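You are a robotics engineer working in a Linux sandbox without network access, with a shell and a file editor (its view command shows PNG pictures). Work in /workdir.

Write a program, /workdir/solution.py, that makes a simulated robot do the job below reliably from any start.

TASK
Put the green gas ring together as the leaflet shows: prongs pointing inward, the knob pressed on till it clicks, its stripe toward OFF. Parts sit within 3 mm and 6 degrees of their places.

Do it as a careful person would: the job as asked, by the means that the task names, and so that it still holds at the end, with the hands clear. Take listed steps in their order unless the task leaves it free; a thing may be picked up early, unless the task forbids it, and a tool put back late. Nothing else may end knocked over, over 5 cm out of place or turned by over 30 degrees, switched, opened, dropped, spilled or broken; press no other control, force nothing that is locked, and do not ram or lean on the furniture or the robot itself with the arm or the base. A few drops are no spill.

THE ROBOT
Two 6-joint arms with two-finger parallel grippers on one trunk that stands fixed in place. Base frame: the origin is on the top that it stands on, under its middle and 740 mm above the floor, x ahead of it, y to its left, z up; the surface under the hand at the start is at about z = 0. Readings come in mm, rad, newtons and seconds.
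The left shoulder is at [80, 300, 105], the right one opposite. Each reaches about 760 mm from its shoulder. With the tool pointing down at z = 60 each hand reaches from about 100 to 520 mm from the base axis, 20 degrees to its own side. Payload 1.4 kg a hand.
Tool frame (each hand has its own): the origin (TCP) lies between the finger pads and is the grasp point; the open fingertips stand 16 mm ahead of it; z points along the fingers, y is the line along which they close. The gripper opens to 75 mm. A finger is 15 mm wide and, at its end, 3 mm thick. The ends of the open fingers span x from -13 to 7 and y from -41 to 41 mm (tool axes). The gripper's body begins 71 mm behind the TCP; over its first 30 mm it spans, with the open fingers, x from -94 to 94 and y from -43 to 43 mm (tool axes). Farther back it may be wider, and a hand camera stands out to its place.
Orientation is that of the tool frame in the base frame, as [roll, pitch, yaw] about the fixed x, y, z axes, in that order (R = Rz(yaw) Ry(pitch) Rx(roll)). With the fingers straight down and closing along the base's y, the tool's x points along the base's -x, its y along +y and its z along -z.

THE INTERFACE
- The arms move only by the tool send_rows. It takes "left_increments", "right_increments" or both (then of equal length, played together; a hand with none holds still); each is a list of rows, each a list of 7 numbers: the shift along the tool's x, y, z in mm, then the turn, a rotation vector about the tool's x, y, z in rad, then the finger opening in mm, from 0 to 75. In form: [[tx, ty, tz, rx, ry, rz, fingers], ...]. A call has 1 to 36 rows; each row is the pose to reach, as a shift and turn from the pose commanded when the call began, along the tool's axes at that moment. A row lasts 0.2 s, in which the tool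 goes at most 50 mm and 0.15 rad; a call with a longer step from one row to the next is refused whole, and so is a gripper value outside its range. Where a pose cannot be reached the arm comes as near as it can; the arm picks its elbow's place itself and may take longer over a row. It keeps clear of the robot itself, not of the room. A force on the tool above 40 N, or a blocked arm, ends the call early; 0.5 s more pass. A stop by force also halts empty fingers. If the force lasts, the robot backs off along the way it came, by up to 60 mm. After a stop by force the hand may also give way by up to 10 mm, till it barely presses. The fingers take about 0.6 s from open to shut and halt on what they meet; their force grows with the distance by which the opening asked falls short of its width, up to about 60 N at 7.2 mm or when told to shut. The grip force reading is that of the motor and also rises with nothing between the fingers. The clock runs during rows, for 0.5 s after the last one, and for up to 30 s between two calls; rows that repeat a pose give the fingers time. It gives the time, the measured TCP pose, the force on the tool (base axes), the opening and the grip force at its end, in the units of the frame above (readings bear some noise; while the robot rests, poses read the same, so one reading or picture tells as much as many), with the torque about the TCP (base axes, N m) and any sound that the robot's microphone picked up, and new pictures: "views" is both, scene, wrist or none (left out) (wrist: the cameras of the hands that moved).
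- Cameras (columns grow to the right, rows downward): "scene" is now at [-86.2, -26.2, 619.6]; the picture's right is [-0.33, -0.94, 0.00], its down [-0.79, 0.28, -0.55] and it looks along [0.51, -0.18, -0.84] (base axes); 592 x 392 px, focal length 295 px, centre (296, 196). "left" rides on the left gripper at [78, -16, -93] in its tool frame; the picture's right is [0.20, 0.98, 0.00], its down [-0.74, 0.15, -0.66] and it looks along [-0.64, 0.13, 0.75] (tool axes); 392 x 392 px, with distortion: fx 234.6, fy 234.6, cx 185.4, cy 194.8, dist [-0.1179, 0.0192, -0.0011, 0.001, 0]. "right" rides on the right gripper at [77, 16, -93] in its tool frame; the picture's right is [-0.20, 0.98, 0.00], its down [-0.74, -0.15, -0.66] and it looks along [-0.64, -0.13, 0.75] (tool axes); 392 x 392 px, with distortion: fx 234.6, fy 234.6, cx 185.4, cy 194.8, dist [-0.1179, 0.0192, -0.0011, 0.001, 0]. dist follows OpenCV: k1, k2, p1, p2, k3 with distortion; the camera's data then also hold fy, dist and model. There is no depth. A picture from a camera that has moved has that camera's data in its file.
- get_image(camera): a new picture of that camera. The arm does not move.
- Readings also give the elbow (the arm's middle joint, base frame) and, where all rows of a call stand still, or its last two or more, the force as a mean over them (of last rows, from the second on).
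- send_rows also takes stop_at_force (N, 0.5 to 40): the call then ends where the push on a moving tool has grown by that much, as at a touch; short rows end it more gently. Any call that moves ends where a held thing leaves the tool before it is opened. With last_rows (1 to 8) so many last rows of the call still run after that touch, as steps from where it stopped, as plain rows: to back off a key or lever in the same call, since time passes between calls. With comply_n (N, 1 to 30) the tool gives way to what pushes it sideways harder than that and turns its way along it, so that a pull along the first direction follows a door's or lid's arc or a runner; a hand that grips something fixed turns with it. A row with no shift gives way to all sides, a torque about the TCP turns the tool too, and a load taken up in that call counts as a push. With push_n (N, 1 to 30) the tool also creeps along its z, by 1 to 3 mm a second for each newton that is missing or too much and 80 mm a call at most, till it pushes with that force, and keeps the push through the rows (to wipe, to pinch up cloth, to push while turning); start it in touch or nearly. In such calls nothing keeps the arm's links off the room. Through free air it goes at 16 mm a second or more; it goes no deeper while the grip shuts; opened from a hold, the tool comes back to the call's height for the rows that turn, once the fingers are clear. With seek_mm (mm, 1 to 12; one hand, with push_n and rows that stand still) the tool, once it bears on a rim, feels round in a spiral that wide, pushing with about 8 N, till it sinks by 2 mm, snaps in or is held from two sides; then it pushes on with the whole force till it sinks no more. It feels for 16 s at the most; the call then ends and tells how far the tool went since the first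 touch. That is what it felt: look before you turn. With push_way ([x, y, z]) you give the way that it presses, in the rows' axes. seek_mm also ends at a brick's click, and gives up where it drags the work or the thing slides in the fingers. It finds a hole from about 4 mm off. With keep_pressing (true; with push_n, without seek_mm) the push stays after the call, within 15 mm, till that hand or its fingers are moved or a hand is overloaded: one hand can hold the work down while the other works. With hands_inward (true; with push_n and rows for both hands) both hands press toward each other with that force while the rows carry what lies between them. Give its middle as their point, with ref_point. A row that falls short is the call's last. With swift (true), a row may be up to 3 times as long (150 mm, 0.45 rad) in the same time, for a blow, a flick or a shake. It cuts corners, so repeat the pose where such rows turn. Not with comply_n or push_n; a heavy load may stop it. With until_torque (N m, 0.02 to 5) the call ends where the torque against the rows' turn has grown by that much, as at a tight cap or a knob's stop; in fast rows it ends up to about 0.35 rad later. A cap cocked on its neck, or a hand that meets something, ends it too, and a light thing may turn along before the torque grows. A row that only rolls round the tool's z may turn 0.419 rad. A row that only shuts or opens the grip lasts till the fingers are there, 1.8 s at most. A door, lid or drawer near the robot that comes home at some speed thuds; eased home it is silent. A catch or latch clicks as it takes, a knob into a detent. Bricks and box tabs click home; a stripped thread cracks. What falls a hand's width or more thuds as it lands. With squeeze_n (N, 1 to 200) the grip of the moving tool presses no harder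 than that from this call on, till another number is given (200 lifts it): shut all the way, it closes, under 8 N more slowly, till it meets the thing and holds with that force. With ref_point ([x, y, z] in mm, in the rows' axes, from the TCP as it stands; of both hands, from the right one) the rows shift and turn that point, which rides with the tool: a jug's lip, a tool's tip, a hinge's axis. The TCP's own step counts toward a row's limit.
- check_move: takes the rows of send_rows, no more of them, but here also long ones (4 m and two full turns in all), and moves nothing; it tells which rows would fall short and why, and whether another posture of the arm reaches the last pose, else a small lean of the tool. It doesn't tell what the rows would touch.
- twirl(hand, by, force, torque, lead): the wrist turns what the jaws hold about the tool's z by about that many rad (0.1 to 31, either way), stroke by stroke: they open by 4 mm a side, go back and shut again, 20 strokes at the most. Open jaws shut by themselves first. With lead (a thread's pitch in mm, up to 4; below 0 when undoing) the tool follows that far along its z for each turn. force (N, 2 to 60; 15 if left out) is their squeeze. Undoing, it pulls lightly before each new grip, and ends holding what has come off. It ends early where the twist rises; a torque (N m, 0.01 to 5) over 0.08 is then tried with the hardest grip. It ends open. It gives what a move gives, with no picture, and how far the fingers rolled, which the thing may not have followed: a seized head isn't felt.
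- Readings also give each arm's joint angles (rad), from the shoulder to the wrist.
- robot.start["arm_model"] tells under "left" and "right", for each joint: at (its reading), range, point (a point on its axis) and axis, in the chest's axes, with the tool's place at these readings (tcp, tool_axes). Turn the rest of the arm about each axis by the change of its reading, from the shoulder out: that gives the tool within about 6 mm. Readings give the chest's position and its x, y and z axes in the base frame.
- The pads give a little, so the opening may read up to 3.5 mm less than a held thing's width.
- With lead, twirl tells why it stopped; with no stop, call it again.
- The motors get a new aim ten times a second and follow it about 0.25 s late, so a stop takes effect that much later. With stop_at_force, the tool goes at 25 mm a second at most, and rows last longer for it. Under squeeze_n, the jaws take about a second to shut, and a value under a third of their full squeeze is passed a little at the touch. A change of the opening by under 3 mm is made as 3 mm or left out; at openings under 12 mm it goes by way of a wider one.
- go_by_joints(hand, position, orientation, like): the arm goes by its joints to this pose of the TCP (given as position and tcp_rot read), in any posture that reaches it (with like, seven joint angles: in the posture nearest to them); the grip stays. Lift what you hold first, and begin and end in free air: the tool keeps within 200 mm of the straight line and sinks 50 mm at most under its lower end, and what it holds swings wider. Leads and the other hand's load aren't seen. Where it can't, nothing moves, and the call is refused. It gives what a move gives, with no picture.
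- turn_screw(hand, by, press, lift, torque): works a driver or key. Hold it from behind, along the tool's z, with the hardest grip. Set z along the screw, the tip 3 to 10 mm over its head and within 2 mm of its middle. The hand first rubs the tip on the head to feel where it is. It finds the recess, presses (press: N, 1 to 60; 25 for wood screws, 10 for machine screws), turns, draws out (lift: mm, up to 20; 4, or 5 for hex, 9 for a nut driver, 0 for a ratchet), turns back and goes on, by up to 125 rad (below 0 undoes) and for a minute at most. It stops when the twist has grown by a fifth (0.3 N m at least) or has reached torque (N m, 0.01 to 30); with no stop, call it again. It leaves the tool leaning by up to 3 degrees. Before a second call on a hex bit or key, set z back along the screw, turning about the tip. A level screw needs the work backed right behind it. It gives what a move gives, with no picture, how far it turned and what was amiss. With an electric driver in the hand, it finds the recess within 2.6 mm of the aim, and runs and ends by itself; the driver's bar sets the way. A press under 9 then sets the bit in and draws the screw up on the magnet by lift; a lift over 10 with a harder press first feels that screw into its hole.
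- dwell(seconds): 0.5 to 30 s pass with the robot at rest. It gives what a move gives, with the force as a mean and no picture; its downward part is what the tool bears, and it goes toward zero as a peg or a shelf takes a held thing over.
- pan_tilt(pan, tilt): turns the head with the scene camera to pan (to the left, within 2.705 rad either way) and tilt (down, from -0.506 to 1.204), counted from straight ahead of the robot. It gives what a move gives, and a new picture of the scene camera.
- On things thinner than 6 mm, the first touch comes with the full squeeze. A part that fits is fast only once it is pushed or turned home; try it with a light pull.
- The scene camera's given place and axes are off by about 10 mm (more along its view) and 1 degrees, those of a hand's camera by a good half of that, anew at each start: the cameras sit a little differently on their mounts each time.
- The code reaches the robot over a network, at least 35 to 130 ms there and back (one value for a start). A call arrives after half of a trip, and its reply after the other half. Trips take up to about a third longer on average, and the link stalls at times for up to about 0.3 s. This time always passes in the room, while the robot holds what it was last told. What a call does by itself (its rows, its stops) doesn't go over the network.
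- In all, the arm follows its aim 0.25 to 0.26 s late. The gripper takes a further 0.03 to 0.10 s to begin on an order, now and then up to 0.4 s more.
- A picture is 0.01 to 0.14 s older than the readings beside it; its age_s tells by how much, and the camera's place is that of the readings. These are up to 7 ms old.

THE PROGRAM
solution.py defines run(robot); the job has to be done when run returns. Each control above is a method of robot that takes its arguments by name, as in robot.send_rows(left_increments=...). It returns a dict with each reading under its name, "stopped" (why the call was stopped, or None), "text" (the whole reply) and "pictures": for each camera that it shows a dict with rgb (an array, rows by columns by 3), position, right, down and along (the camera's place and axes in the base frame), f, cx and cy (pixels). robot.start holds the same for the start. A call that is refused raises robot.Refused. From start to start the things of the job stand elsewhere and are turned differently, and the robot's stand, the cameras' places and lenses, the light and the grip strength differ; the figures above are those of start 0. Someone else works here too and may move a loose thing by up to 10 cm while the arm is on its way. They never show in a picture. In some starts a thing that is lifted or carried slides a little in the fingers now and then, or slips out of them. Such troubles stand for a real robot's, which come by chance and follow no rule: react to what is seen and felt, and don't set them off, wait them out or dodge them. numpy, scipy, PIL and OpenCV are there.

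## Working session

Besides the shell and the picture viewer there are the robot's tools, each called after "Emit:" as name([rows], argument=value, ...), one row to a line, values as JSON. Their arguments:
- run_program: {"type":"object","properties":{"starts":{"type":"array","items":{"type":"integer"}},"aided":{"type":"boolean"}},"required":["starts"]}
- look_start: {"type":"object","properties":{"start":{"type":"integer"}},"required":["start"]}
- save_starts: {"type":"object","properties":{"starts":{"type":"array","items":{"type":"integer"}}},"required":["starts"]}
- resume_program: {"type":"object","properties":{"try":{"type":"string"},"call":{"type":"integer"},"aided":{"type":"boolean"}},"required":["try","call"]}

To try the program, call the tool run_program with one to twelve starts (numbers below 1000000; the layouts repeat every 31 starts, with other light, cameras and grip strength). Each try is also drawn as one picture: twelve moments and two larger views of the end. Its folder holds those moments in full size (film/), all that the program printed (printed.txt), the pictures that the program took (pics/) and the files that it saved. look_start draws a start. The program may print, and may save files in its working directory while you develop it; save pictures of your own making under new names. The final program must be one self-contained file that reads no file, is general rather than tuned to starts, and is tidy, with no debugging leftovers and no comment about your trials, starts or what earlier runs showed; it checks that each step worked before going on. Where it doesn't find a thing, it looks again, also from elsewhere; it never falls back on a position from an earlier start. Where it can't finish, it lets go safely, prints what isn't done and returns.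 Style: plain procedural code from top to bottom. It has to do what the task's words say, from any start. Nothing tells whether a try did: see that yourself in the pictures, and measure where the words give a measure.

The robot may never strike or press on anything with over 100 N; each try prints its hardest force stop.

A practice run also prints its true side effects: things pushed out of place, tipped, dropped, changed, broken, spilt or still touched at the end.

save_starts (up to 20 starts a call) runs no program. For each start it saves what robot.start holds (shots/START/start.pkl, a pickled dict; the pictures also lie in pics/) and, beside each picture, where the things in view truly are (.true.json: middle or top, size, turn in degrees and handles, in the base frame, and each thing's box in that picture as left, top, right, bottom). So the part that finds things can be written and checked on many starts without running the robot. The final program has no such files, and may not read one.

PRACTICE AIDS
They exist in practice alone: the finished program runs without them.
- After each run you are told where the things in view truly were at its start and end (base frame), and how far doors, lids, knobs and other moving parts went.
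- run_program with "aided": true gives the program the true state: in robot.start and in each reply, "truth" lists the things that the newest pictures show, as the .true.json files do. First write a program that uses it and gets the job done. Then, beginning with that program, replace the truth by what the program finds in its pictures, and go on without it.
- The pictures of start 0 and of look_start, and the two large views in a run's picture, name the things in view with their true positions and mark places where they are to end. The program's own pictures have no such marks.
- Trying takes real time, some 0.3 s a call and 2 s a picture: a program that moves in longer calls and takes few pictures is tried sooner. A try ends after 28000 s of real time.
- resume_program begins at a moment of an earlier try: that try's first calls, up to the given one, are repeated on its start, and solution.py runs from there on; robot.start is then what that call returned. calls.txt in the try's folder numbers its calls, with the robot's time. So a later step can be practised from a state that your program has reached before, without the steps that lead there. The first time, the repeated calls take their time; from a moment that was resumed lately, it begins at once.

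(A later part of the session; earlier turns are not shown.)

```bash
cd /workdir; cat src/l_find.py src/f_belief.py
```

```text
# ---------------------------------------------------------------------------
# Finding things: the head's camera suggests places, and a hand's camera confirms them
# ---------------------------------------------------------------------------

# Against the table, as logarithms: the least and most brightness, and the least and most of blue over red.
LOOKS = {"dish": (-1.3, -0.2, 0.15, 0.8), "ring": (-1.2, 0.3, -2.0, -0.45), "head": (-0.4, 0.6, -0.03, 0.12),
         "cap": (-1.5, -0.35, -0.06, 0.1), "knob": (-2.2, -0.45, -0.06, 0.12)}


def robot_balls(eye):
    """The mast's foot and both arms with their loads, but for the lower arm that carries this camera."""
    balls = [(-30, 0, 0, 45)]
    for hand in SIDE:
        (shoulder, elbow, wrist, roller), T = links(hand, joints(hand))
        base = foot(hand) * [1, 1, 0]
        balls += [(*(base + [x, y, 0]), 16) for x in (-18, 0, 18) for y in range(-84, 85, 14)]
        balls += [(*p, 34) for p in np.linspace(base + 20 * UP, shoulder, 5)]
        balls += [(*p, r) for p, r in zip(np.linspace(shoulder, elbow, 12), np.linspace(34, 54, 12))]
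        if hand != eye:
            balls += [(*p, 38) for p in [*np.linspace(elbow, wrist, 10), roller]]
            balls += [(*apply(T, ball[:3]), max(ball[3], 18)) for ball in carried_balls(hand)]
    return np.array(balls)


def beside_robot(shot, camera):
    mask, balls = np.zeros(shot["rgb"].shape[:2], np.uint8), robot_balls(shot.get("hand"))
    for X, radius in zip(apply(inv(camera), balls[:, :3]), balls[:, 3]):
        if X[2] > max(radius, 0.45 * norm(X)):
            cv2.circle(mask, tuple(project(shot, X).round().astype(int)), int(radius * shot["f"] / X[2]), 1, -1)
    return mask == 0


def close_shot(hand):
    shot = without_load(snap(hand))
    return dict(shot, camera=camera_of(shot), free=shot["free"] & beside_robot(shot, camera_of(shot)))


def survey():
    """Pictures of the whole table from the head and the hands, with the folded arms turned one way and then another."""
    shots = []
    for turn in (0.0, OUTWARD):
        for hand in SIDE:
            rest(hand, folded_posture(turn))
        for pan in (-0.75, 0.0, 0.75):
            shot = dict(call("pan_tilt", pan=pan, tilt=0.95)["pictures"]["scene"])
            shot["camera"] = pose(shot["position"], np.array([shot["right"], shot["down"], shot["along"]]).T)
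            shots.append(dict(shot, free=beside_robot(shot, shot["camera"])))
    return shots + [close_shot(hand) for hand in SIDE]


def look_at(point, distance=240):
    """A picture of a point from the nearest hand that can see it, each time from somewhere else; or None."""
    now["looks"] += 1
    for hand in sorted(SIDE, key=lambda h: norm(point - foot(h)) + 200 * (h in now["held"])):
        if viewpoints(hand, point, distance):
            park(other(hand))
            calibrate(hand)
            if any(travel(hand, q) for q in viewpoints(hand, point, distance, now["looks"])[:8]):
                return close_shot(hand)
    return None


def calibrate(hand):
    """Learns the camera's mount from the fingers, and the joints' offsets from unlike views of the stove."""
    if hand in now["calibrated"]:
        return
    for opening in (20, 75):
        set_fingers(hand, opening)
        sight_fingers(snap(hand))
    seen = []
    for q in viewpoints(hand, apply(where("stove"), [-20, 0, 60]), 210, now["looks"]):
        if len(seen) < 3 and all(abs(q[5] - p[5]) > 0.6 for p in seen) and travel(hand, q):
            see_base(snap(hand), "stove")
            seen.append(q)
    now["calibrated"].add(hand)


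def settled_fit(shot, shape, T, covariance):
    """The fit of a shape near T (base frame), with its pose put back flat on the table."""
    fit = locate(shot, shape, inv(shot["camera"]) @ T, covariance, tries=3)
    if fit:
        U = shot["camera"] @ fit["pose"]
        eye, middle = shot["camera"][:3, 3], U[:3, 3]
        fit["place"] = flat(*(eye + (middle - eye) * eye[2] / (eye[2] - middle[2]))[:2], yaw_of(U))
    return fit


def stove_in(shot, thorough):
    """The stove's fit in a picture from the head, or None. It is sought near what looks green, or all over the table."""
    centre, radius = np.array([300.0, 0.0]), 700
    if not thorough:
        places = grid_round(centre, radius, 6) + 30 * UP
        X = apply(inv(shot["camera"]), places)
        u, v = project(shot, X[in_picture(shot, X)]).round().astype(int).T
        red, green, blue = np.log(shot["rgb"][v, u] + 4.0).T
        greens = places[in_picture(shot, X)][(green - red > 0.3) & (green - blue > 0) & (green - blue < 0.4)]
        if (greens[:, 0] < 600).sum() < 8:
            return None
        centre, radius = np.median(greens[greens[:, 0] < 600], axis=0), 230
    found = scan(shot, loaded("stove"), centre, radius, np.arange(-75, 76, 5) * DEG, 6)
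    fits = [settled_fit(shot, loaded("stove"), T, spread(8, 8, 8, 1.5, 1.5, 3)) for _, T in found]
    return max([fit for fit in fits if fit and fit["share"] > 0.5], key=evidence, default=None)


def evidence(fit):
    return fit["share"] * min(fit["amount"], 120)


def find_stove():
    """Finds the stove and, the first time, what stands round it."""
    shots = survey()
    fits = [fit for shot in shots if (fit := stove_in(shot, False))] or [fit for shot in shots if (fit := stove_in(shot, True))]
    if not fits:
        raise Lost("stove")
    T = max(fits, key=evidence)["place"]
    trace("  stove", [int(100 * f["share"]) for f in fits])
    note("stove", T)
    suppose("stove", T, on_table(14, 2))
    if "frame" not in room:
        room["frame"] = T
        find_leaflet(shots)
        for names in (["rack"], list(LOOKS)):
            for _, name, place in best_apart([s for shot in shots for s in spot(shot, names, T[:3, 3], 560)]):
                note(name, place)
        widen_fence()
    now["lost"].discard("stove")
    if shot := look_at(apply(T, [-20, 0, 60])):
        see_base(shot, "stove")


def find_leaflet(shots):
    """Makes the leaflet behind the stove an obstacle; if it cannot be made out, all the room where it might stand."""
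    stove, found = where("stove"), []
    for shot in shots:
        for score, T in scan(shot, BASES["leaflet"], apply(stove, [190, 0, 0]), 190, yaw_of(stove) + np.arange(-18, 19, 3) * DEG, 7)[:2]:
            fit = settled_fit(shot, BASES["leaflet"], T, spread(5, 5, 6, 1, 1, 2))
            if fit and score > 0.41 and fit["share"] > 0.62:
                found.append((score * fit["share"], fit["place"]))
    if found:
        note_leaflet(max(found, key=lambda f: f[0])[1], 25)
    else:
        obstacles["leaflet"], room["back"] = leaning_box(stove @ pose([135, 0, 0]), -330, 330), 150
    widen_fence()


def note_leaflet(T, pad):
    things["leaflet"] = dict(pose=T, on=None)
    obstacles["leaflet"] = leaning_box(T @ pose([-pad, 0, 0]), -210 - pad, 210 + pad)
    room["back"] = (inv(room["frame"]) @ T)[0, 3]


def measure_leaflet():
    now["lost"].discard("leaflet")
    if "leaflet" in things and (shot := look_at(apply(where("leaflet"), [20, 0, 40]), 340)):
        suppose("loose", where("leaflet"), on_table(14, 1.5))
        fit = sight_standing(shot, "loose", BASES["leaflet"], 0.5)
        trace("  leaflet", fit and fit["share"], where("leaflet")[:2, 3], place_of("loose")[:2, 3])
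        if fit:
            note_leaflet(place_of("loose"), 8)


def widen_fence():
    """Sets the fence round all places that the kit has been seen at."""
    room["kit"] += [apply(where(name), circle(radius_of(name), 0, 8)) for name in things if name in obstacles and name != "leaflet"]
    sideways = apply(inv(room["frame"]), np.vstack(room["kit"]))[:, 1]
    fence(room["frame"], room["back"], min(sideways.min(), -300), max(sideways.max(), 300))


def unlikeness(shot, name, T):
    """How far the colours on and round a part at T (camera frame) are from those of that part on the bare table."""
    body = covered(shot, shape_of(name), T, 0).astype(np.uint8)
    size = np.sqrt(body.sum())
    inside = ~widened(1 - body, 1) & shot["free"]
    around = widened(body, int(3 + size / 6)) & ~widened(body, int(2 + size / 20)) & shot["free"]
    if inside.sum() < 0.4 * body.sum() or around.sum() < 8:
        return 1.0
    colours = np.log(shot["rgb"] + 4.0)
    table = np.median(colours[around], axis=0)
    part, near = np.median(colours[inside], axis=0) - table, colours[around] - table
    darkest, brightest, reddest, bluest = LOOKS[name]

    def beyond(value, low, high):
        return max(low - value, value - high, 0)

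    return (0.6 * np.mean((np.abs(near.mean(1)) > 0.25) | (np.ptp(near, axis=1) > 0.12))
            + 0.3 * beyond(part.mean(), darkest, brightest) + 2 * beyond(part[2] - part[0], reddest, bluest)
            + 2 * beyond(table[0] - table[2], -0.14, 0.18))


def spot(shot, names, centre, radius):
    """(rating, name, pose) for the places where a picture seems to show one of these things on the table."""
    shot, view = dict(shot), inv(shot["camera"])
    for name, site in things.items():
        if name in obstacles and name not in names and site["on"] not in names and (name not in LOOKS or site["on"]):
            shot["free"] = shot["free"] & ~covered(shot, shape_of(name), view @ where(name), 2)
    fixed = [obstacles[name] for name in ("stove", "leaflet", "wall", "mast", *SIDE)]
    found = []
    for name in names:
        shape = loaded(name) if name == "rack" else shape_of(name)
        yaws, step = {"rack": (np.arange(0, 360, 12), 8), "knob": (np.arange(0, 360, 45), 4)}.get(name, ([0], 4))
        for _, T in scan(shot, shape, centre, radius, np.multiply(yaws, DEG), step):
            fit = settled_fit(shot, shape, T, spread(step, step, 4, 1, 1, 180 / len(yaws) if len(yaws) > 1 else 0.1))
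            if fit and name == "knob" and turned_round(shot, fit["pose"]):
                fit = settled_fit(shot, shape, fit["place"] @ pose(R=rz(np.pi)), spread(2, 2, 4, 1, 1, 8))
            if fit and gaps(fit["place"][None, :3, 3] + 30 * UP, 0, fixed).min() > -25:
                whole = visible_edges(shot, shape, fit["pose"], cropped=False)["weight"].sum()
                rating = fit["share"] * min(1, 0.3 + fit["amount"] / whole)
                found.append((rating - (unlikeness(shot, name, fit["pose"]) if name in LOOKS else 0), name, fit["place"]))
    return sorted([sighting for sighting in found if sighting[0] > 0.25], key=lambda sighting: -sighting[0])


def best_apart(sightings):
    """The best sighting of each thing, where no better one of another thing lies."""
    best = []
    for rating, name, T in sorted(sightings, key=lambda sighting: -sighting[0]):
        if all(name != n and norm((T - U)[:3, 3]) > 0.9 * (radius_of(name) + radius_of(n)) for _, n, U in best):
            best.append((rating, name, T))
    return best


def rivals(name):
    """The things that are looked for together, so that none is taken for another."""
    held = [h["name"] for h in now["held"].values()]
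    return [name] if name == "rack" else [n for n in LOOKS if n not in held and (n == name or not on_stove(n))]


def places_to_look(name):
    """Where it was last; what new pictures suggest; what the arms hide from the head; and then all round the stove."""
    stove, last = where("stove")[:3, 3], now["last place"].get(name)
    if last is not None:
        yield from (last, last)
    shots = survey()
    sightings = [s for shot in shots for s in spot(shot, rivals(name), stove, 620)]
    yield from [T[:3, 3] for rating, n, T in best_apart(sightings) if n == name and rating > 0.4]
    eye = shots[0]["camera"][:3, 3]
    hidden_places = [eye + (foot(hand) * [1, 1, 0] + z * UP - eye) * eye[2] / (eye[2] - z) for hand in SIDE for z in (150, 350)]
    places = [p for p in hidden_places if norm(p - stove) < 560] + [T[:3, 3] for _, n, T in sightings if n == name][:4]
    places += sorted(grid_round(stove, 520, 170), key=lambda p: norm(p - (stove if last is None else last)))
    for i, place in enumerate(places):
        if gaps(place[None], 0, [obstacles["wall"]])[0] > 80 and all(norm(place - p) > 60 for p in places[:i]):
            yield place


def found_at(name, sites):
    """Looks for a part at these sites of the stove or rack, the nearest to its last place first."""
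    for site in sorted(sites, key=lambda site: norm(in_room(site)[:3, 3] - now["last place"][name])):
        for _ in range(2):
            shot = look_at(apply(in_room(site), [0, 0, 20]), 190)
            fit = shot and see_placed(shot, name, site)
            if fit and fit["share"] > 0.5 and norm(fit["miss"][:2]) < 4 and fit["miss"][2] < 10:
                now["lost"].discard(name)
                note(name, site["pose"], site["on"])
                check_placed(name, shot)
                return True
    return False


def find_prong(name):
    if not found_at(name, free_sites()):
        raise Hopeless(f"the {name} has fallen")


def find(name):
    """Searches for the rack or a loose part till a hand's camera shows it clearly."""
    if name in ORDER[:4] and norm((now["last place"].get(name, np.inf) - where("stove")[:3, 3])[:2]) < 25:
        if found_at(name, [dict(pose=kind_of(name)["seats"][0], on="stove")]):
            return
    for place in places_to_look(name):
        for _ in range(3):
            shot = look_at(place)
            sightings = best_apart(spot(shot, rivals(name), place, 260)) if shot else []
            trace("  spot", name, " ".join(f"{n} {r:.2f}" for r, n, _ in sightings))
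            for rating, n, T in sightings:
                if rating > 0.46 and (n == name or n not in things or norm((where(n) - T)[:3, 3]) < 140):
                    note(n, T)
                    now["lost"].discard(n)
            if name not in now["lost"]:
                return widen_fence()
            place = next((T[:3, 3] for _, n, T in sightings if n == name), None)
            if place is None:
                break
    raise Setback(f"the {name} is nowhere to be seen")


# ---------------------------------------------------------------------------
# What the pictures have taught: one Kalman filter for the joints' offsets, the cameras'
# mounts, and the poses of the stove and of the loose thing that is being looked at
# ---------------------------------------------------------------------------

OFFSETS = {"left": slice(0, 6), "right": slice(12, 18)}
MOUNT = {"left": slice(6, 12), "right": slice(18, 24)}
SLOT = {"stove": slice(24, 30), "loose": slice(30, 36)}
DRAWN_MOUNT = {hand: pose([77.6, -16 * s, -93.4], rz(-11.71 * DEG * s) @ ry(-41.03 * DEG) @ rz(np.pi / 2))
               for hand, s in SIDE.items()}
PICTURE_NOISE = spread(1.2, 1.0, 1.1, 0.28, 0.28, 0.28)

belief = {}


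def begin_belief():
    arm = np.r_[np.array([1.3, 0.5, 0.5, 1.6, 1.6, 3.0]) * DEG, 3.5, 3.5, 6, [0.35 * DEG] * 3]
    belief.update(mean=np.zeros(36), covariance=np.diag(np.r_[arm, arm, np.ones(12)] ** 2))


def on_table(mm, degrees):
    return spread(mm, mm, 0.01, 0.001, 0.001, degrees)


def suppose(slot, T, covariance):
    """Forgets where a thing was and takes it to be about at T."""
    rows, P = SLOT[slot], belief["covariance"]
    belief["mean"][rows], belief[slot] = np.r_[T[:3, 3], 0, 0, 0], T[:3, :3]
    P[rows], P[:, rows] = 0, 0
    P[rows, rows] = covariance


def flat(x, y, yaw=0.0):
    return pose([x, y, 0], rz(yaw))


def place_of(slot, mean=None):
    state = (belief["mean"] if mean is None else mean)[SLOT[slot]]
    return pose(state[:3], rot(state[3:]) @ belief[slot])


def mount(hand, mean=None):
    return nudge(DRAWN_MOUNT[hand], (belief["mean"] if mean is None else mean)[MOUNT[hand]])


def true_tool(hand, q, mean=None):
    return forward(hand, q + (belief["mean"] if mean is None else mean)[OFFSETS[hand]])


def joints_for(hand, T):
    """The readings at which the tool truly is at T."""
    return inverse(hand, T) - belief["mean"][OFFSETS[hand]]


def camera_of(shot, mean=None):
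    return true_tool(shot["hand"], shot["joints"], mean) @ mount(shot["hand"], mean)


def sight(shot, shape, expected, noise, enough):
    """Fits a shape whose pose in the camera's frame is expected(mean), give or take the noise, and learns from it."""
    mean, P = belief["mean"], belief["covariance"]
    guess = expected(mean)
    H = np.array([twist_to(guess, expected(mean + 1e-4 * e)) / 1e-4 for e in np.eye(len(mean))]).T
    C = H @ P @ H.T + noise
    fit = locate(shot, shape, guess, C)
    if fit is None or fit["merit"] < enough:
        return None
    belief["mean"] = mean + P @ H.T @ np.linalg.solve(C, twist_to(guess, fit["pose"]))
    gain = fit["information"] @ np.linalg.inv(np.eye(6) + C @ fit["information"])
    P = P - P @ H.T @ gain @ H @ P
    belief["covariance"] = (P + P.T) / 2
    return fit


def sight_fingers(shot):
    return sight(dict(shot, free=above_gripper()), fingers_shape(shot["opening"]),
                 lambda mean: inv(mount(shot["hand"], mean)), spread(0.2, 0.2, 0.2, 0.05, 0.05, 0.05), 0.45)


def sight_standing(shot, slot, shape, enough):
    """Fits a thing that is at rest in the room."""
    def expected(mean):
        return inv(camera_of(shot, mean)) @ place_of(slot, mean)

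    A = adjoint(inv(expected(belief["mean"])))
    return sight(shot, shape, expected, A @ PICTURE_NOISE @ A.T, enough)


def above_gripper():
    free = np.ones((392, 392), bool)
    free[292:] = False
    return free


def beside_fingers(shot):
    """The pixels of a hand's picture that the gripper leaves free."""
    return above_gripper() & ~covered(shot, fingers_shape(shot["opening"]), inv(mount(shot["hand"])))
```

```bash
cd /workdir; ls -d */ | head -50; ls tries 2>/dev/null | tail -12; cat dev/tr.sh; cat dev/sum.py
```

```text
dev/
pics/
runs/
shots/
src/
start0/
v/
#!/bin/bash
# tr.sh RUN from to [all]
awk -v a=$2 -v b=$3 '{n=substr($2,2)+0} n>=a&&n<=b' /workdir/runs/$1/trace.txt | { if [ -z "$4" ]; then grep -v "settle\|   fit"; else cat; fi; } | sed -E 's/(left|right) joints allow a turn about the tool.s z of: \[[^]]*\] \|?//; s/the commanded pose is now the measured one//g; s/the (left|right) tool went since the first touch/went/g' | grep -v "STOP stopped in row 3" | cut -c1-${W:-170}
import sys,re,glob
for d in sorted(glob.glob(f'/workdir/runs/{sys.argv[1]}*')):
    out='';last=''
    for l in open(d+'/trace.txt'):
        w=l.split()
        if len(w)<3:continue
        vec=lambda:[float(x) for x in re.findall(r'\[(.*?)\]',l)[-1].split()]
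        if w[2]=='LEG':
            k=3+(w[3]=='prong');out+=' |%s%s%s%s%s'%(w[3][:2],w[k+1][0].upper(),w[k+3],'e' if w[k+4] in('62','34.40') else '',{'stove':'','rack':'~r','None':'~t'}[w[k+5]])
        elif w[2]=='after':
            v=vec();out+=' %.0f'%v[2]+(w[1] if v[2]>3.5 or abs(v[0])+abs(v[1])>3 else '')
        elif w[2]=='SLID':
            v=vec()
            if max(map(abs,v))>4:out+=' S%s(%.0fmm,%.0fd)'%(w[1],sum(x*x for x in v[:3])**.5,sum(x*x for x in v[3:])**.5)
        elif w[2]=='SOUND':out+=' '+re.search(r'heard: (\w+)',l)[1]+w[1]
        elif w[2]=='FIND' and '|' in out:out+=' F'+w[3][:2]+w[1]
        elif w[2] in('SETBACK','STOP') and 'it sank' not in l and 'went since' not in l:
            t=' '.join(w[3:])[:70];out+=' <%s %s>'%(w[1],t) if t!=last else '*';last=t
    print(d.split('/')[-1],w[0]+'s',out)
```

```bash
cd /workdir; grep -h "TRIAL\|DOWN" runs/026*/trace.txt | sed -E 's/ +/ /g' | cut -d' ' -f3- | cut -c1-190 | head -70
```

```text
TRIAL knob right 16 stove W 0.90 8 5.0 -1.50 -2.00 [ 0.33 -0.27 2.7 0.44 -0.37 -0.14] [ 0.33 -0.27 2.7 0.44 -0.37 -0.14] [-0.47 -0.04 2.83 0.44 -0.31 0.04]
TRIAL knob right 16 stove W 0.35 4 5.0 -1.50 0.00 [-0.51 0.53 5.65 0.18 -0.08 -0.16] [-0.51 0.53 5.65 0.18 -0.08 -0.16] [-0.41 0.12 5.23 0.18 -0.06 -0.12]
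TRIAL knob right 16 stove W 0.60 4 5.0 0.00 1.00 [ 0.71 2.2 10.08 0.42 -0.34 -0.04] [ 1.5 4.57 10.1 1.23 -0.94 -0.1 ] [-0.36 5.4 10.69 1.23 -1.01 0.06]
TRIAL knob right 16 stove W 0.60 8 5.0 3.00 2.00 [ 4.2 2.89 10.34 0.84 -0.45 0.01] [ 4.42 4.51 10.33 1.43 -1.06 0.01] [ 4.85 3.92 10.8 1.41 -1.12 -0.11]
TRIAL knob right 16 stove W 0.35 8 5.0 3.00 0.00 [ 0.57 -0.26 2.6 -0.13 0.39 -0.07] [ 0.57 -0.26 2.6 -0.13 0.39 -0.07] [-0.18 0.01 2.81 -0.11 0.43 0.03]
DOWN knob [-0.94 0.53 2.57 0.44 0.02 0.19] [-0.24 0.09 2.78 0.42 0.08 0.12]
TRIAL knob right 16 stove W 0.35 8 2.5 -1.50 -2.00 [-0.4 -0.27 3.38 0.36 -0.02 -0.23] [-0.4 -0.27 3.38 0.36 -0.02 -0.23] [-0.59 -0.33 2.92 0.45 0.03 -0.3 ]
TRIAL knob right 16 stove A 0 0 0 0.00 0.00 [ 0.15 -1.01 11.8 -0.23 0.14 -0.07] [-0.27 0.29 2.47 0.78 -0.11 1.09] [-0.29 0.29 2.79 0.72 -0.18 1.19]
TRIAL knob right 16 stove W 0.90 4 5.0 0.00 0.00 [-0.79 -0.14 7.87 0.23 -0.22 -0.11] [-0.02 0.01 6.86 0.4 -0.56 0.16] [-0.15 0.08 6.86 0.35 -0.56 0.21]
TRIAL prong right 16 stove W 0.60 8 5.0 1.50 0.00 [ 2.87 0.25 13.6 0.02 -0.8 0.02] [ 5.77 0.49 13.84 0.25 -1.59 0.26] [ 5.89 -0.25 14.13 0.3 -1.74 0.21]
TRIAL prong right 16 stove A 0 0 0 0.00 0.00 [ 0.01 -0. 18.76 0.02 -0.08 0.25] [ 1.4 0.2 0.44 0.3 -2.09 0.04] [ 0.27 0.23 0.2 0.29 -1.71 -0.01]
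TRIAL prong right 16 stove W 0.90 4 2.5 -3.00 0.00 [-0.4 0.4 10.98 -0.18 -0.42 -0.03] [-0.4 0.4 10.98 -0.18 -0.42 -0.03] [-0.66 0.34 10.8 -0.16 -0.33 -0.09]
TRIAL prong right 16 stove W 0.90 8 5.0 1.50 1.00 [ 4.48 0.76 13.83 -0.06 -1.11 0.03] [ 6.5 1.19 13.96 0.22 -1.79 0.17] [ 6.78 0.08 14.01 0.27 -1.88 -0.02]
TRIAL prong right 16 stove W 0.60 8 5.0 0.00 2.00 [ 1.97 2.64 13.78 0.07 -0.9 -0.03] [ 3.65 1.39 14.18 0.4 -1.46 0.02] [ 3.78 1.39 14.02 0.31 -1.5 -0.01]
TRIAL prong right 16 stove W 0.60 8 5.0 1.50 0.00 [ 3.76 0.35 13.7 -0. -0.83 -0.01] [ 5.04 -0.86 13.7 -0.16 -1.74 0.05] [ 5.05 0.1 13.98 -0.16 -1.75 0.28]
TRIAL prong right 16 stove W 0.35 4 2.5 -3.00 -2.00 [-2.65 -0.95 13.61 0.02 -0.01 0.03] [-2.23 -0.81 13.6 0.14 -0.53 -0.22] [-2.21 -0.56 13.85 0.05 -0.63 -0.15]
TRIAL prong left 16 stove A 0 0 0 -3.00 1.00 [-2.34 0.95 17.43 0.01 -0.18 -0.04] [-7.07 1.73 13.94 -0.03 3.83 -0.28] [-6.97 0.58 14.53 -0.32 3.94 -0.26]
TRIAL prong left 16 stove A 0 0 0 1.50 2.00 [ 1.04 2.11 18.84 -0.09 0.14 0.05] [-0.57 1.82 0.81 -0.49 0.78 0.28] [-0.52 0.4 1.16 -0.58 0.83 0.53]
TRIAL prong left 16 stove W 0.35 8 5.0 1.50 2.00 [ 0.45 2.73 15.44 0.05 0.69 0.05] [-1.81 2.75 15.45 0.22 1.49 0. ] [-1.94 3.96 15.31 0.32 1.49 -0.01]
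TRIAL prong left 16 stove W 0.60 8 5.0 1.50 -1.00 [ 0.08 -0.51 5.34 0.26 -0.15 -0.03] [ 0.08 -0.51 5.34 0.26 -0.15 -0.03] [ 0.24 0.11 4.93 0.22 -0.12 -0.01]
TRIAL prong left 16 stove A 0 0 0 3.00 0.00 [ 2.78 0.45 19.25 0.02 0.14 0. ] [-0.29 0.76 0.36 0.41 -0.21 0.07] [ 0.01 0.08 0.56 0.54 -0.26 0.21]
TRIAL prong left 16 stove W 0.60 4 5.0 3.00 1.00 [ 1.85 1.33 15.22 -0.07 0.76 0.2 ] [-0.19 1.02 9.72 -0.05 0.69 -0.21] [ 0.02 0.21 9.09 -0.06 0.71 -0.01]
TRIAL prong left 16 stove W 0.60 8 5.0 0.00 -2.00 [ 0.13 0.2 2.64 0.35 -0.16 -0.07] [ 0.13 0.2 2.64 0.35 -0.16 -0.07] [ 0.01 -0.01 2.16 0.46 -0.13 0.07]
DOWN prong [-0.64 0.28 1.29 0.17 0.46 0.2 ] [-0.61 -0.27 1.13 0.13 0.47 0.33]
TRIAL prong left 0 stove W 0.90 4 5.0 -1.50 1.00 [-0.92 0.83 9.64 0. -0.01 0.09] [-0.92 0.83 9.64 0. -0.01 0.09] [ 0.09 0.28 11.05 -0.02 -0.06 0.16]
TRIAL prong left 0 stove W 0.90 8 5.0 0.00 2.00 [-0.82 1.57 7.49 -0.06 0.26 -0.02] [-0.82 1.57 7.49 -0.06 0.26 -0.02] [0.21 0.5 8.84 0.03 0.23 0.15]
DOWN prong [-0.74 1.53 0.53 0.62 0.34 -0.36] [ 0.45 0.44 1.66 0.64 0.3 -0.13]
TRIAL prong left 0 stove W 0.35 8 2.5 0.00 1.00 [ 0.13 1.4 9.33 0.31 0.16 -0.07] [ 0.13 1.4 9.33 0.31 0.16 -0.07] [ 0.46 0.41 8.85 0.19 0.13 -0.05]
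DOWN prong [-0.38 1.21 1.92 0.62 0.37 -0.17] [ 0.37 0.14 1.58 0.55 0.23 -0.16]
TRIAL prong left 0 stove W 0.35 4 2.5 0.00 0.00 [ 0.05 0.6 13.13 0.39 0.15 -0.24] [ 0.34 0.23 9.75 0.16 -0.13 -0.01] [ 0.14 -0.28 9.71 0.1 -0.15 0.09]
DOWN prong [ 0.7 1.27 1.61 0.52 -0.12 -0.04] [ 0.18 -0.07 1.69 0.5 -0.05 0.08]
TRIAL prong left 0 stove W 0.90 8 2.5 3.00 -2.00 [ 0.54 -0.11 7.14 0.46 0.52 0.02] [ 0.54 -0.11 7.14 0.46 0.52 0.02] [ 0.42 -0.4 6.99 0.43 0.6 0.06]
TRIAL prong left 0 stove W 0.60 8 2.5 1.50 -1.00 [ 0.99 0.31 10.04 0.4 0.24 -0.03] [ 0.99 0.31 10.04 0.4 0.24 -0.03] [ 0.4 -0.47 9.91 0.34 0.31 0.01]
TRIAL prong left 0 stove W 0.60 8 5.0 1.50 2.00 [ 0.52 3. 14.85 0.89 0.47 0.23] [ 1.07 0.72 5.28 0.09 -0.13 -0.17] [ 0.27 0.03 5.59 0.21 -0.02 -0.09]
TRIAL prong right 8 rack W 0.90 4 5.0 1.50 2.00 [ 0.89 0.78 12.41 -0.13 0.08 -0.05] [-0.59 1.25 9.73 -0.19 -0.04 0.4 ] [ 0.35 -0.37 9.56 -0.24 0.12 -0.17]
TRIAL prong right 8 rack A 0 0 0 -1.50 1.00 [-1.54 1.5 18.58 0.18 0.16 0.16] [ 2.41 3.57 14.48 1.17 -1.95 0.3 ] [ 1.06 4.35 14.46 1.16 -2.03 0.75]
TRIAL prong right 8 rack W 0.90 4 2.5 -3.00 2.00 [-0.92 1.78 12.49 0.05 -0.18 0.02] [-2.83 1.55 9.66 0. -0.01 -0.16] [-0.11 -0.44 9.67 -0.04 -0.01 -1.22]
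DOWN prong [ 0.04 0.9 0.32 0.18 -0.03 0.03] [ 0.31 -0.04 0.31 0.16 -0.07 -0. ]
TRIAL prong right 8 rack W 0.60 8 5.0 0.00 -2.00 [ 0.68 -0.26 9.72 0.31 -0.25 0.1 ] [ 0.68 -0.26 9.72 0.31 -0.25 0.1 ] [ 0.34 -0.72 9.96 0.24 -0.16 -0.07]
DOWN prong [ 0.54 1.08 0.62 0.4 -0.23 0.02] [ 0.21 -0.38 0.52 0.33 -0.2 -0.02]
TRIAL prong right 8 rack W 0.90 8 2.5 0.00 0.00 [ 1.51 -0.2 7.22 0.09 -0.19 0.05] [ 1.51 -0.2 7.22 0.09 -0.19 0.05] [ 0.24 0.12 7.2 0.05 -0.11 0.42]
DOWN prong [ 0.91 0.38 0.49 0.15 -0.15 0.32] [-0.27 0.06 0.48 0.08 -0.16 0.81]
TRIAL prong right 8 rack W 0.60 8 5.0 -3.00 -2.00 [-0.37 -0.85 9.4 0.16 -0.49 -0.03] [-0.37 -0.85 9.4 0.16 -0.49 -0.03] [-0.46 -0.73 9.31 0.05 -0.52 -0.06]
TRIAL prong right 8 rack W 0.60 8 5.0 0.00 -1.00 [ 0.29 -0.02 7.99 0.18 -0.1 0.06] [ 0.29 -0.02 7.99 0.18 -0.1 0.06] [ 0. -0.07 7.97 0.12 0.02 0.01]
TRIAL prong left 16 stove W 0.90 8 5.0 -1.50 0.00 [-0.95 0.15 6.84 -0.03 -0.06 -0.07] [-0.95 0.15 6.84 -0.03 -0.06 -0.07] [-0.95 0.23 6.65 -0.12 -0.19 -0.14]
TRIAL prong left 16 stove A 0 0 0 0.00 -1.00 [ 0.06 -1.49 18.48 0.03 0.16 0.05] [-0.18 -0.19 2.05 0.4 -0.47 0.05] [-0.67 0.2 1.79 0.6 -0.49 0.18]
TRIAL prong left 16 stove W 0.35 8 2.5 3.00 1.00 [ 2.99 1.1 15.18 0.1 -0.88 0.06] [ 3.64 0.84 15.12 0.03 -1.33 -0.12] [ 3.99 1.17 15.5 0.08 -1.44 -0.15]
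TRIAL prong left 16 stove W 0.90 4 2.5 0.00 1.00 [-0.27 0.36 10.76 -0.11 0.06 -0.22] [-0.27 0.36 10.76 -0.11 0.06 -0.22] [-0.7 0.7 10.72 -0.12 0.06 -0.12]
DOWN prong [-0.46 -0.16 1.3 0.17 -0.43 -0.14] [-0.76 0.32 1.52 0.19 -0.49 0.02]
TRIAL prong left 16 stove W 0.60 8 5.0 3.00 2.00 [ 3.68 1.66 15.14 0.11 -0.89 0.07] [ 4.68 2.17 15.09 0.28 -1.42 0.3 ] [ 4.85 1.79 15.45 0.3 -1.46 0.23]
TRIAL prong left 16 stove W 0.90 8 5.0 0.00 -1.00 [-0.67 -0.09 8.57 0.25 0.01 -0.1 ] [-0.67 -0.09 8.57 0.25 0.01 -0.1 ] [-0.91 -0.02 8.52 0.13 0.02 -0.1 ]
TRIAL knob left 8 stove A 0 0 0 3.00 0.00 [ 2.79 -0.42 12.94 -0.05 0.16 -0.04] [ 2.82 0.75 10.79 0.57 -0.63 0.63] [ 2.46 0.65 10.56 0.64 -0.48 0.68]
TRIAL knob left 8 stove W 0.60 8 5.0 -3.00 -1.00 [-3.3 -0.49 9.89 0.71 -0.48 0.24] [-3.51 -0.02 9.97 1.04 -0.47 0.47] [-3.56 -0.61 10.19 1.05 -0.4 0.43]
TRIAL knob left 8 stove W 0.35 8 5.0 3.00 0.00 [ 3.12 0.76 10.27 0.33 -0.4 0.07] [ 2.5 1.42 10.48 1.23 -0.96 0.36] [ 3.1 0.79 10.64 1.32 -0.98 0.17]
TRIAL knob left 8 stove W 0.90 8 5.0 0.00 -2.00 [ 0.71 -0.41 2.96 0.43 -0.03 -0.1 ] [ 0.71 -0.41 2.96 0.43 -0.03 -0.1 ] [-0.22 -0.07 2.98 0.44 0.05 0.02]
TRIAL knob left 8 stove W 0.35 4 2.5 1.50 2.00 [ 2.15 2.33 10.38 0.18 -0.13 -0.01] [ 2.23 2.41 10.39 0.52 -0.47 0.04] [ 2.57 1.75 10.54 0.53 -0.52 -0.18]
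TRIAL knob left 8 stove W 0.35 4 5.0 3.00 -1.00 [ 2.8 -0.33 10.37 0.14 -0.19 -0.04] [ 2.44 -0.3 10.36 0.82 -0.47 -0.07] [ 2.82 -0.29 10.6 0.96 -0.45 -0.16]
TRIAL knob left 8 stove W 0.90 8 5.0 -3.00 -2.00 [-2.48 -1.26 9.88 0.76 -0.79 0.14] [-2.55 -0.87 9.74 1.15 -0.67 0.14] [-2.54 -1.42 10.16 1.23 -0.65 0.08]
TRIAL knob left 8 stove W 0.60 8 2.5 0.00 1.00 [ 0.68 2.08 9.87 0.51 -0.49 0.16] [ 0.66 2.13 9.86 1.02 -0.66 0.12] [ 0.56 2.05 10.55 0.99 -0.73 0.21]
TRIAL prong left -10 stove W 0.35 4 2.5 1.50 0.00 [0.86 0.38 9.68 0.32 0.07 0.08] [0.86 0.38 9.68 0.32 0.07 0.08] [-0.19 0.63 10.11 0.39 0.3 -0.02]
TRIAL prong left -10 stove A 0 0 0 -1.50 -2.00 [-1.73 -2.3 18.58 -0.06 0.15 -0.12] [-5.94 -5.16 15.54 -2.29 3.48 0.44] [-4.37 -5.25 15.64 -2.22 3.22 0.61]
TRIAL prong left -10 stove A 0 0 0 -1.50 -1.00 [-1.66 -0.67 18.19 0.03 -0.06 0.04] [-0.86 -0.39 1.19 -0.09 -0. 0.11] [-0.77 -0.27 1.1 -0.14 -0.01 0.13]
DOWN prong [-0.7 -0.53 1.22 -0.42 0.15 -0.37] [-0.74 -0.31 1.21 -0.4 0.15 -0.29]
TRIAL prong left -10 stove W 0.60 4 5.0 3.00 0.00 [ 0.67 -0.9 13.52 -0.14 0.67 -0.06] [ 0.38 -0.21 9.77 0.33 0.33 -0.12] [-0.28 0. 9.91 0.39 0.52 -0.2 ]
TRIAL prong left -10 stove W 0.35 4 5.0 -3.00 -1.00 [-2.04 -0.31 11.71 0.3 -0.08 0.07] [-2.04 -0.31 11.71 0.3 -0.08 0.07] [-0.72 -0.35 11.7 0.26 -0.26 0.25]
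DOWN prong [-1.08 -0.54 1.16 -0.49 0.34 -0.43] [-0.44 -0.44 1.41 -0.5 0.24 -0.23]
TRIAL prong left -10 stove W 0.35 8 5.0 0.00 -1.00 [-0.26 -0.92 9.73 -0.13 0.21 -0.04] [-0.26 -0.92 9.73 -0.13 0.21 -0.04] [-0.36 -0.68 9.47 -0.17 0.28 -0.16]
TRIAL prong left -10 stove W 0.90 4 2.5 0.00 1.00 [-0.51 -0.22 10.12 -0.09 0.18 -0.1 ] [-0.51 -0.22 10.12 -0.09 0.18 -0.1 ] [-0.67 -0.04 10.36 -0.17 0.07 -0.15]
TRIAL prong left 23 stove W 0.35 4 2.5 0.00 -2.00 [ 0.37 -1.1 13.34 0.01 -0.18 0.07] [ 0.14 -0.89 9.55 0.06 -0.12 -0.01] [ 0.18 -0.38 9.47 0.09 -0.19 -0.09]
DOWN prong [-0.17 -0.08 1.05 -0.1 0.37 -0.19] [-0.11 -0.11 1.22 -0.07 0.33 -0.18]
```

```bash
cd /workdir; python3 dev/sum.py 026 | cut -c1-700; python3 dev/sum.py 025 | cut -c1-600; cat dev/q3.py; cat dev/q5.py
```

```text
026_start13 1386s  |knR16 snap#56 0 |prR16 -0 |prL16 2 |prL0 2 |prR8~r 0 |prL16
026_start19 1337s  |knL0 <#21 lost sight of the stove> Fst#21 |knL8 snap#63 0 |prL-10 1 |prL23 1 |prL-10 1 |prL0 0 |prL8
026_start32 1277s  <#7 lost sight of the stove> |knL8 snap#58 0 |prL0 2#88 |prL23 15#120 2 |prL0 <#130 lost sight of the rack> Fra#130 1 |prL-10 2* Fra#190* Fra#193* Fra#197* Fra#200*
026_start34 1248s  |knR16 snap#54 0 |prR16 0 |prL16 14#116 1 |prR16 1 |prL8 <#159 stopped in row 8 (left hand): the held thing left the tool; the comman> <#159 the left arm was stopped: stopped in row 8 (left hand): the held thing>
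026_start47 1258s  <#11 lost sight of the stove> |knL29 snap#64 0 |prL0 1 |prL8 15#122 2 |prL-10 0 |prL0
026_start48 1397s  |knR8 snap#51 0 |prR-19 1 |prR16 1 |prR23 -0 |prR8 <#171 no way to carry the prong 0> 1 |prR8
026_start57 1380s  |knR49~t |knR0 snap#64 0 |prR16 0 |prR16 1 |prR16 -0 |prR8 1 |prR16
026_start70 1456s  |knL29 snap#54 0 |prR23 2 |prL16 1 |prR23 -0#146 |prL8 1 |prL23
025_start32 1121s  <#7 lost sight of the stove> |diL8 <#29 lost sight of the dish> Fdi#29 |diL0 5#43 |heL8 0 |riL16 3 |caL8 -1 |prL0 0 |prL23 1 |prL0 1 |prL0 1 |prL8 2 |knL8 snap#136 0
025_start34 1776s  |diL8 <#29 stopped in row 5 (left hand): the held thing left the tool; the comman> <#29 the left arm was stopped: stopped in row 5 (left hand): the held thing> Fdi#29 |diL0 3 |heL8 -1 |riL-27 3#57 3#60 3 6#68 <#68 the ring does not go into its place> |riL-19 1 |caL8 0 |prR16 -1 |prL16 1 |prR16 14#121 1 |prL8 11#142 11#146 11#152 10#157 <#157 the prong 1 does not go into its place> -1#162 12#166 -1#170 <#179 lost sight of the stove> Fst#179 <#188 no way to carry the prong 1>***
025_start47 996s  |diL8 4#28 |heL8 <#31 lost sight of the head> Fhe#31 |heL0* Fhe#35 |heL16* Fhe#40 |heL-10 1 |riL0 0 |caL29 1#69 |prL8 1 |prL8 -0 |prL-19 1 |prL0 1 |prL8 1 |knL23 snap#128 0
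025_start48 1397s  |diR8 <#30 lost sight of the stove> Fst#30 S#40(9mm,2d) |diR0 5#51 |heR8 1 |riR8 -0 |caR8 1 |prR23 0 |prR8 -2 |prR-19 -0 |prR8 13#120 11#123 11#126 13#130 <#130 the prong 1 does not go into its place> 6#134 |prR0 0 |prR46 2#154 1#158 1#167 <#172 None right hand out of reach, approached as far as the arm can: row 3 > <#172 None right hand out of reach, approached as far as the arm can: row 4 >************** -18#176 <#176 the prong 2 does not go into its place> <#176 no way to carry the prong 2>**********
025_start57 1770s  |diR8 3 |heR8 1 |riR16 3 |caR16 -1 |prR16 0 |prR16 15#85 15#89 15#93 2 |prR16 <#101 lost sight of the rack> Fra#101 |prR23 <#106 lost sight of the prong 1> <#111 the prong 1 does not sit right> |prR8 -0 |prR8 2 |prR29 -0 |prR29 14#147 14#151 3#154 3#159 <#159 the prong 3 does not go into its place> <#166 lost sight of the rack> Fra#166 <#187 no way to carry the prong 3>*
025_start65 2215s  |diL8 S#31(6mm,1d) 3 |heL8 <#39 stopped in row 5 (left hand): the held thing left the tool; the comman> <#39 the left arm was stopped: stopped in row 5 (left hand): the held thing> Fhe#39 |heL0 <#45 stopped in row 5 (left hand): the held thing left the tool; the comman> <#45 the left arm was stopped: stopped in row 5 (left hand): the held thing> Fhe#45 <#85 the head is nowhere to be seen> Fhe#85* Fhe#125* Fhe#162* Fhe#202* Fhe#240
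025_start70 1475s  |diL8 2 |heL0 0 |riL8 2 |caL0 -1 |prR23 1#71 -2 |prL16 -2 |prR23 1 -1 |prL8 -1 |prL23 1 |prR23 1#140 -0 |knL34 <#148 lost sight of the knob> Fkn#148 <#149 no way to take the knob>*****
025_start79 1208s  |diR8 6#32 |heR8 1 |riR8 1 |caR8 1 |prR23 1 |prR16 -1 |prR-19 -0 |prR8 1 |prR53 3#111 -0#118 -0#127 <#129 None right hand out of reach, approached as far as the arm can: row 20> <#129 None right hand out of reach, approached as far as the arm can: row 11> <#129 None right hand out of reach, approached as far as the arm can: row 4 > <#129 None right hand out of reach, approached as far as the arm can: row 9 > <#130 None right hand out of reach, approached as far as the arm can: row 6 > <#130 None right hand out of reach, approached as far as the arm can: row 2 >** <#131 None 
import re,glob,sys,numpy as np
for d in sorted(glob.glob(f'/workdir/runs/{sys.argv[1]}*')):
    print(d[-2:],end='')
    for l in open(d+'/trace.txt'):
        w=l.split()
        if len(w)<3:continue
        if w[2]=='LEG':print('\n   ',w[1],w[3],w[-6:-3],end=' ');Z=[];k=0
        if w[2]=='true':
            V=[np.array(x.split(),float) for x in re.findall(r'\[(.*?)\]',l)];Z.append(V[0]);k+=1
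            if k<5 or k%8==0:print('%.0f,%.0f'%(V[0][0],V[0][2]),end=' ')
        if w[2]=='prong' and (k<5 or k%8==0):print('(%.0f%s)'%(float(w[3]),'' if w[6]=='True' else '?'),end=' ')
    print()
from v0 import *
import sys
for r,k in (('021_start3',1),('021_start17',0),('021_start26',0)):
    state(r,k);now['failed grips']=[]
    for it in range(8):
        if all(seated(n) for n in PRONGS):break
        n,site,lg=plan_prong();print('  ',n,site['on'],site['pose'][:2,3],lg[0]['hand'],round(lg[0]['cost']));note(n,site['pose'],site['on'])
    for it in range(3):
        if seated('knob'):break
        t0=time.time();n,site,lg=plan_part('knob');print('  ',n,site['on'],site['pose'][:2,3],lg[0]['hand'],round(lg[0]['cost']),time.time()-t0);note(n,site['pose'],site['on'])
```

```bash
cd /workdir; W=150 dev/tr.sh 026_start34 150 162 all | grep -v "  fit" | tail -30; echo; W=150 dev/tr.sh 025_start65 36 46 | grep -v spot; echo;  W=150 dev/tr.sh 025_start34 24 30 | grep -v spot; python3 dev/q3.py 026 | grep -v "knob" | cut -c1-150
```

```text
1109 #150    true [-17.2  -3.7  33.9] [ 6.1  0.4 -0.6] 0 -141.00 5.50
1109 #150    prong -0.78 -0.18 0.07 True 56.71
1109 #150 align prong 1 [-2.24 -0.83 56.71  0.31 -0.15 -0.24]
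1114 #150      settle [-0.21  0.07  1.38] [ 0.02 -0.47 -0.19 -0.17 -0.    0.05] 0.18
1114 #151    true [-17.   -2.9  35.1] [ 5.6  1.1 -1.9] 1 -140.00 5.50
1114 #151    prong -0.74 -0.11 0.06 True 28.28
1114 #151 align prong 1 [-0.21  0.23 28.29 -0.15  0.37  0.27]
1118 #151      settle [-0.28  0.32  0.57] [-0.03 -0.53 -0.16 -0.21 -0.15  0.01] 0.20
1118 #152    true [-16.5  -3.   34.7] [ 5.2  0.6 -1.7] 1 -140.00 5.50
1118 #152    prong -0.73 -0.08 0.04 True 17.76
1118 #152 align prong 1 [-0.06 -0.53 17.76 -0.27  0.03 -0.07]
1137 #152 press  went: [-0.1, 0.3, -0.1] [-4.4, -8.0, 8.9]
1141 #152 press [0.0, -3.6, 10.8]
1142 #153    true [-16.5  -4.8  35. ] [ 6.4 -0.6 -1.8] 2 -141.00 5.50
1142 #153    prong -0.81 -0.56 0.29 True 0.63
1142 #153 after prong 1 [ 0.33  0.38  0.61  0.95 -2.95 -0.45]
1146 #154 placed prong 1 0.81 140 [ 0.28 -0.17 -0.71 -0.12 -0.33  0.14]
1164 #155 LEG prong 1 left 6.77 8 6 stove [62. 62.]
1168 #155      settle [ 0.34  0.72 -1.56] [-0.02 -0.1  -0.25 -0.02 -0.07  0.06] 0.12
1172 #155      settle [-0.25  1.13 -0.26] [-0.05 -0.07 -0.25  0.11 -0.04  0.06] 0.12
1176 #155      settle [-0.25  0.13 -0.9 ] [-0.03 -0.1  -0.12  0.02 -0.03  0.06] 0.12
1180 #156      settle [ 0.32 -0.41  0.85] [-0.04 -0.05 -0.27  0.11 -0.04  0.01] 0.12
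1184 #158 grip prong 1 [ 0.68  0.18 -0.85 -0.46 -0.57 -0.12]
1188 #159    true [24.3  5.  26.8] [ 4.8 -2.6 -1.6] 0 -141.00 5.50
1188 #159    prong -0.90 0.05 0.06 True 31.43
1192 #159 STOP stopped in row 8 (left hand): the held thing left the tool;   stopped in row 8 (left hand): the held thing left the tool; 
1192 #159 SETBACK the left arm was stopped: stopped in row 8 (left hand): the held thing left the tool; 
1196 #160 placed prong 1 0.09 171 [ 1.12  0.67 -1.48 -2.    3.04  0.16]
1199 #161 placed prong 1 0.31 143 [ 0.28  0.51 -0.57 -4.65  1.09  2.16]
1203 #162 placed prong 1 0.23 77 [-0.16 -0.34 -0.02  1.61 -0.13 -0.21]

264 #36 LEG head left 6.42 8 54 stove [0. 0.]
284 #38 grip head [ 1.56  0.85 -0.47 -0.46 -0.03  0.24]
289 #39    held head 0.65 0.65
291 #39 STOP stopped in row 5 (left hand): the held thing left the tool;   stopped in row 5 (left hand): the held thing left the tool; 
292 #39 SETBACK the left arm was stopped: stopped in row 5 (left hand): the held thing left the tool; 
297 #39 FIND head
299 #40 FOUND head [267. 305.] 0
306 #41 LEG head left 6.35 0 54 stove [0. 0.]
319 #44 grip head [-0.18 -0.13 -0.78 -0.2   0.13 -0.1 ]
324 #45    held head 0.67 0.67
326 #45 STOP stopped in row 5 (left hand): the held thing left the tool;   stopped in row 5 (left hand): the held thing left the tool; 
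327 #45 SETBACK the left arm was stopped: stopped in row 5 (left hand): the held thing left the tool; 
331 #45 FIND head

153 #24 FOUND knob [ 440. -143.] -16
169 #25 LEG dish left 6.67 8 3 stove [0. 0.]
187 #28 grip dish [ 1.97  2.06 -0.84 -0.57  0.46 -0.14]
190 #29    held dish 0.46 0.45
193 #29 STOP stopped in row 5 (left hand): the held thing left the tool;   stopped in row 5 (left hand): the held thing left the tool; 
194 #29 SETBACK the left arm was stopped: stopped in row 5 (left hand): the held thing left the tool; 
198 #29 FIND dish
204 #30 FOUND dish [404. 427.] 0
13
    #57 prong ['7.01', '16', '6'] -6,31 (-1) -8,33 (-1) -8,33 (-1) -7,33 (-1) -6,32 (-1) -5,32 (-1) 
    #84 prong ['16', '6', 'stove'] 18,27 (-1) 17,25 (-1) 17,26 (-1) 17,26 (-1) 17,26 (-1) 18,25 (-1) 17,25 (-2) 
    #114 prong ['7.06', '0', '6'] 10,31 (-0) 27,26 (-0) 26,26 (-0) 26,27 (-0) 26,27 (-0) 25,27 (-0) 26,27 (-0) 
    #145 prong ['8', '6', 'rack'] -6,30 (-0) -9,31 (-0) -8,30 (-0) -8,31 (-0) -8,31 (-0) -8,31 (-1) -8,31 (-0) 
    #176 prong ['6.78', '16', '6'] -5,38 (1) -15,42 (1) -15,42 (1) -16,42 (1) -17,41 (1) -18,41 (1) 
19
    #64 prong ['-10', '6', 'stove'] -22,27 (-1) -23,25 (-1) -24,26 (-1) -23,26 (-1) -23,25 (-1) -23,26 (-2) -23,26 (-1) 
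    #92 prong ['6.70', '23', '6'] 25,21 (-1) 27,21 (-1) 27,22 (-1) 26,22 (-1) 27,21 (-1) 27,21 (-1) 27,21 (-1) 
    #126 prong ['-10', '6', 'stove'] -23,27 (-1) -22,26 (-1) -22,26 (-1) -22,26 (-1) -22,26 (-1) -22,26 (-2) -21,27 (-2) 
    #159 prong ['7.29', '0', '6'] -20,29 (-1) -20,29 (-1) -20,29 (-1) -20,30 (-1) -22,29 (-1) -19,29 (-1) -21,29 (-1) 
    #187 prong ['6.24', '8', '6'] -14,31 (-1) -16,32 (-1) -16,32 (-1) -16,32 (-1) -15,32 (-1) 
32
    #59 prong ['0', '6', 'stove'] -30,46 (-1?) -2,46 (16) -2,46 (16) -2,46 (16) -2,46 (16) -1,47 (16) -2,48 (16) 
    #90 prong ['6.73', '23', '6'] 9,29 (-0) 20,26 (-0) 21,26 (-1) 21,26 (-0) 21,26 (-0) 20,26 (-0) 21,26 (-0) 21,25 (-0) 
    #126 prong ['0', '6', 'stove'] -26,29 -24,28 -1,28 (-1) -0,28 (-1) 0,28 (-2) -0,28 (-2) -0,28 (-2) 
    #157 prong ['7.25', '-10', '6'] -34,25 (-1) -41,25 (-1) -40,25 (-1) -40,25 (-1) -41,25 (-2) -42,24 (-2) -41,24 (-2) 
34
    #55 prong ['6.90', '16', '6'] -19,36 (-1) -20,36 (-1) -20,37 (-1) -19,36 (-1) -19,37 (-1) -18,37 (-1) -18,36 (-1) 
    #86 prong ['16', '6', 'stove'] 28,23 (-1) 19,25 (-1) 20,26 (-1) 20,25 (-1) 21,25 (-1) 21,28 (2) 20,29 (2) 
    #122 prong ['6.93', '16', '6'] -18,33 (-0) -18,34 (-1) -18,35 (-1) -18,34 (-1) -17,34 (-1) -18,35 (-1) -17,35 (-1) 
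    #155 prong ['6.77', '8', '6'] 24,27 (-1) 
47
    #65 prong ['6.95', '0', '6'] -26,30 (-2) -21,27 (-2) -20,28 (-2) -21,27 (-2) -20,27 (-2) -19,27 (-2) -20,27 (-2) 
    #94 prong ['6.55', '8', '6'] 22,28 (-0?) 15,28 (-0) 15,28 (0) 16,28 (0) 15,28 (0) 14,29 (0) 15,34 (4) 
    #128 prong ['-10', '6', 'stove'] -30,27 (-1) -23,26 (-1) -24,26 (-1) -24,25 (-1) -24,26 (-1) -24,25 (-1) -22,25 (-1) 
    #160 prong ['7.09', '0', '6'] -25,30 (-0) -19,28 (-0) -19,29 (-0) -20,29 (-0) -18,29 (-0) -19,29 (-0) -19,28 (-0) 
48
    #52 prong ['7.60', '-19', '6'] 17,34 (-1) 13,34 (-2?) 14,34 (-3) 14,34 (-3) 14,34 (-3) 15,34 (-3) 14,34 (-3) 
    #81 prong ['16', '6', 'stove'] 28,22 (-0) 23,23 (-0) 25,24 (-0) 25,24 (-0) 24,24 (-1) 24,23 (-1) 24,24 (-1) 
    #112 prong ['7.09', '23', '6'] -12,40 (1) -10,39 (2) -11,39 (3) -11,40 (3) -11,40 (2) -11,39 (2) -11,39 (2) 
    #147 prong ['7.64', '8', '6'] 24,26 (-1) 21,27 (-1) 20,28 (-1) 20,28 (-1) 20,27 (-1) 19,28 (-2) 24,26 (-2) 
    #178 prong ['9.72', '8', '6'] 23,25 (-1) 20,26 (-1) 20,26 (-1) 20,26 (-2) 19,26 (-2) 20,26 (-2) 
57
    #65 prong ['7.08', '16', '6'] -23,36 (-2) -23,35 (-2) -24,36 (-2) -24,36 (-2) -22,36 (-2) -23,36 (-3) -23,36 (-3) 
    #94 prong ['16', '6', 'stove'] 33,20 (-0) 24,22 (-0) 24,23 (-0) 24,23 (-0) 24,22 (-0) 23,23 (-0) 24,23 (-0) 
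    #127 prong ['7.16', '16', '6'] -26,38 (-0) -23,38 (-0) -23,38 (-0) -24,38 (-0) -23,38 (-1) -23,38 (-1) -23,37 (-1) 
    #160 prong ['6.84', '8', '6'] 32,23 (-1) 13,26 (-1) 12,27 (-1) 12,27 (-1) 11,27 (-1) 13,27 (-1) 13,26 (-1) 
    #190 prong ['7.36', '16', '6'] -27,37 (-0) -22,36 (-0) -24,36 (-0) -23,36 (-0) -22,36 (-0) 
70
    #55 prong ['7.19', '23', '6'] -12,36 (-2) -11,40 (-2) -10,40 (-2) -9,46 (-2?) -9,45 (-3) -9,44 (3) -8,43 (3) 
    #90 prong ['16', '6', 'stove'] 24,23 (-0) 21,24 (-0) 22,24 (-0) 21,24 (-0) 22,24 (-0) 21,24 (-0) 
    #116 prong ['7.21', '23', '6'] -4,51 (17?) -4,53 (17) -2,54 (17) -2,55 (17) -2,54 (17) -2,54 (17) -2,54 (17) 
    #148 prong ['6.76', '8', '6'] 22,26 (-0) 23,24 (-0) 23,24 (-0) 22,25 (-0) 22,24 (-1) 21,25 (-0) 22,25 (-1) 
    #180 prong ['7.36', '23', '6'] -12,39 (-1) -14,39 (1) -13,40 (2) -13,39 (2) -13,39 (2) 
```

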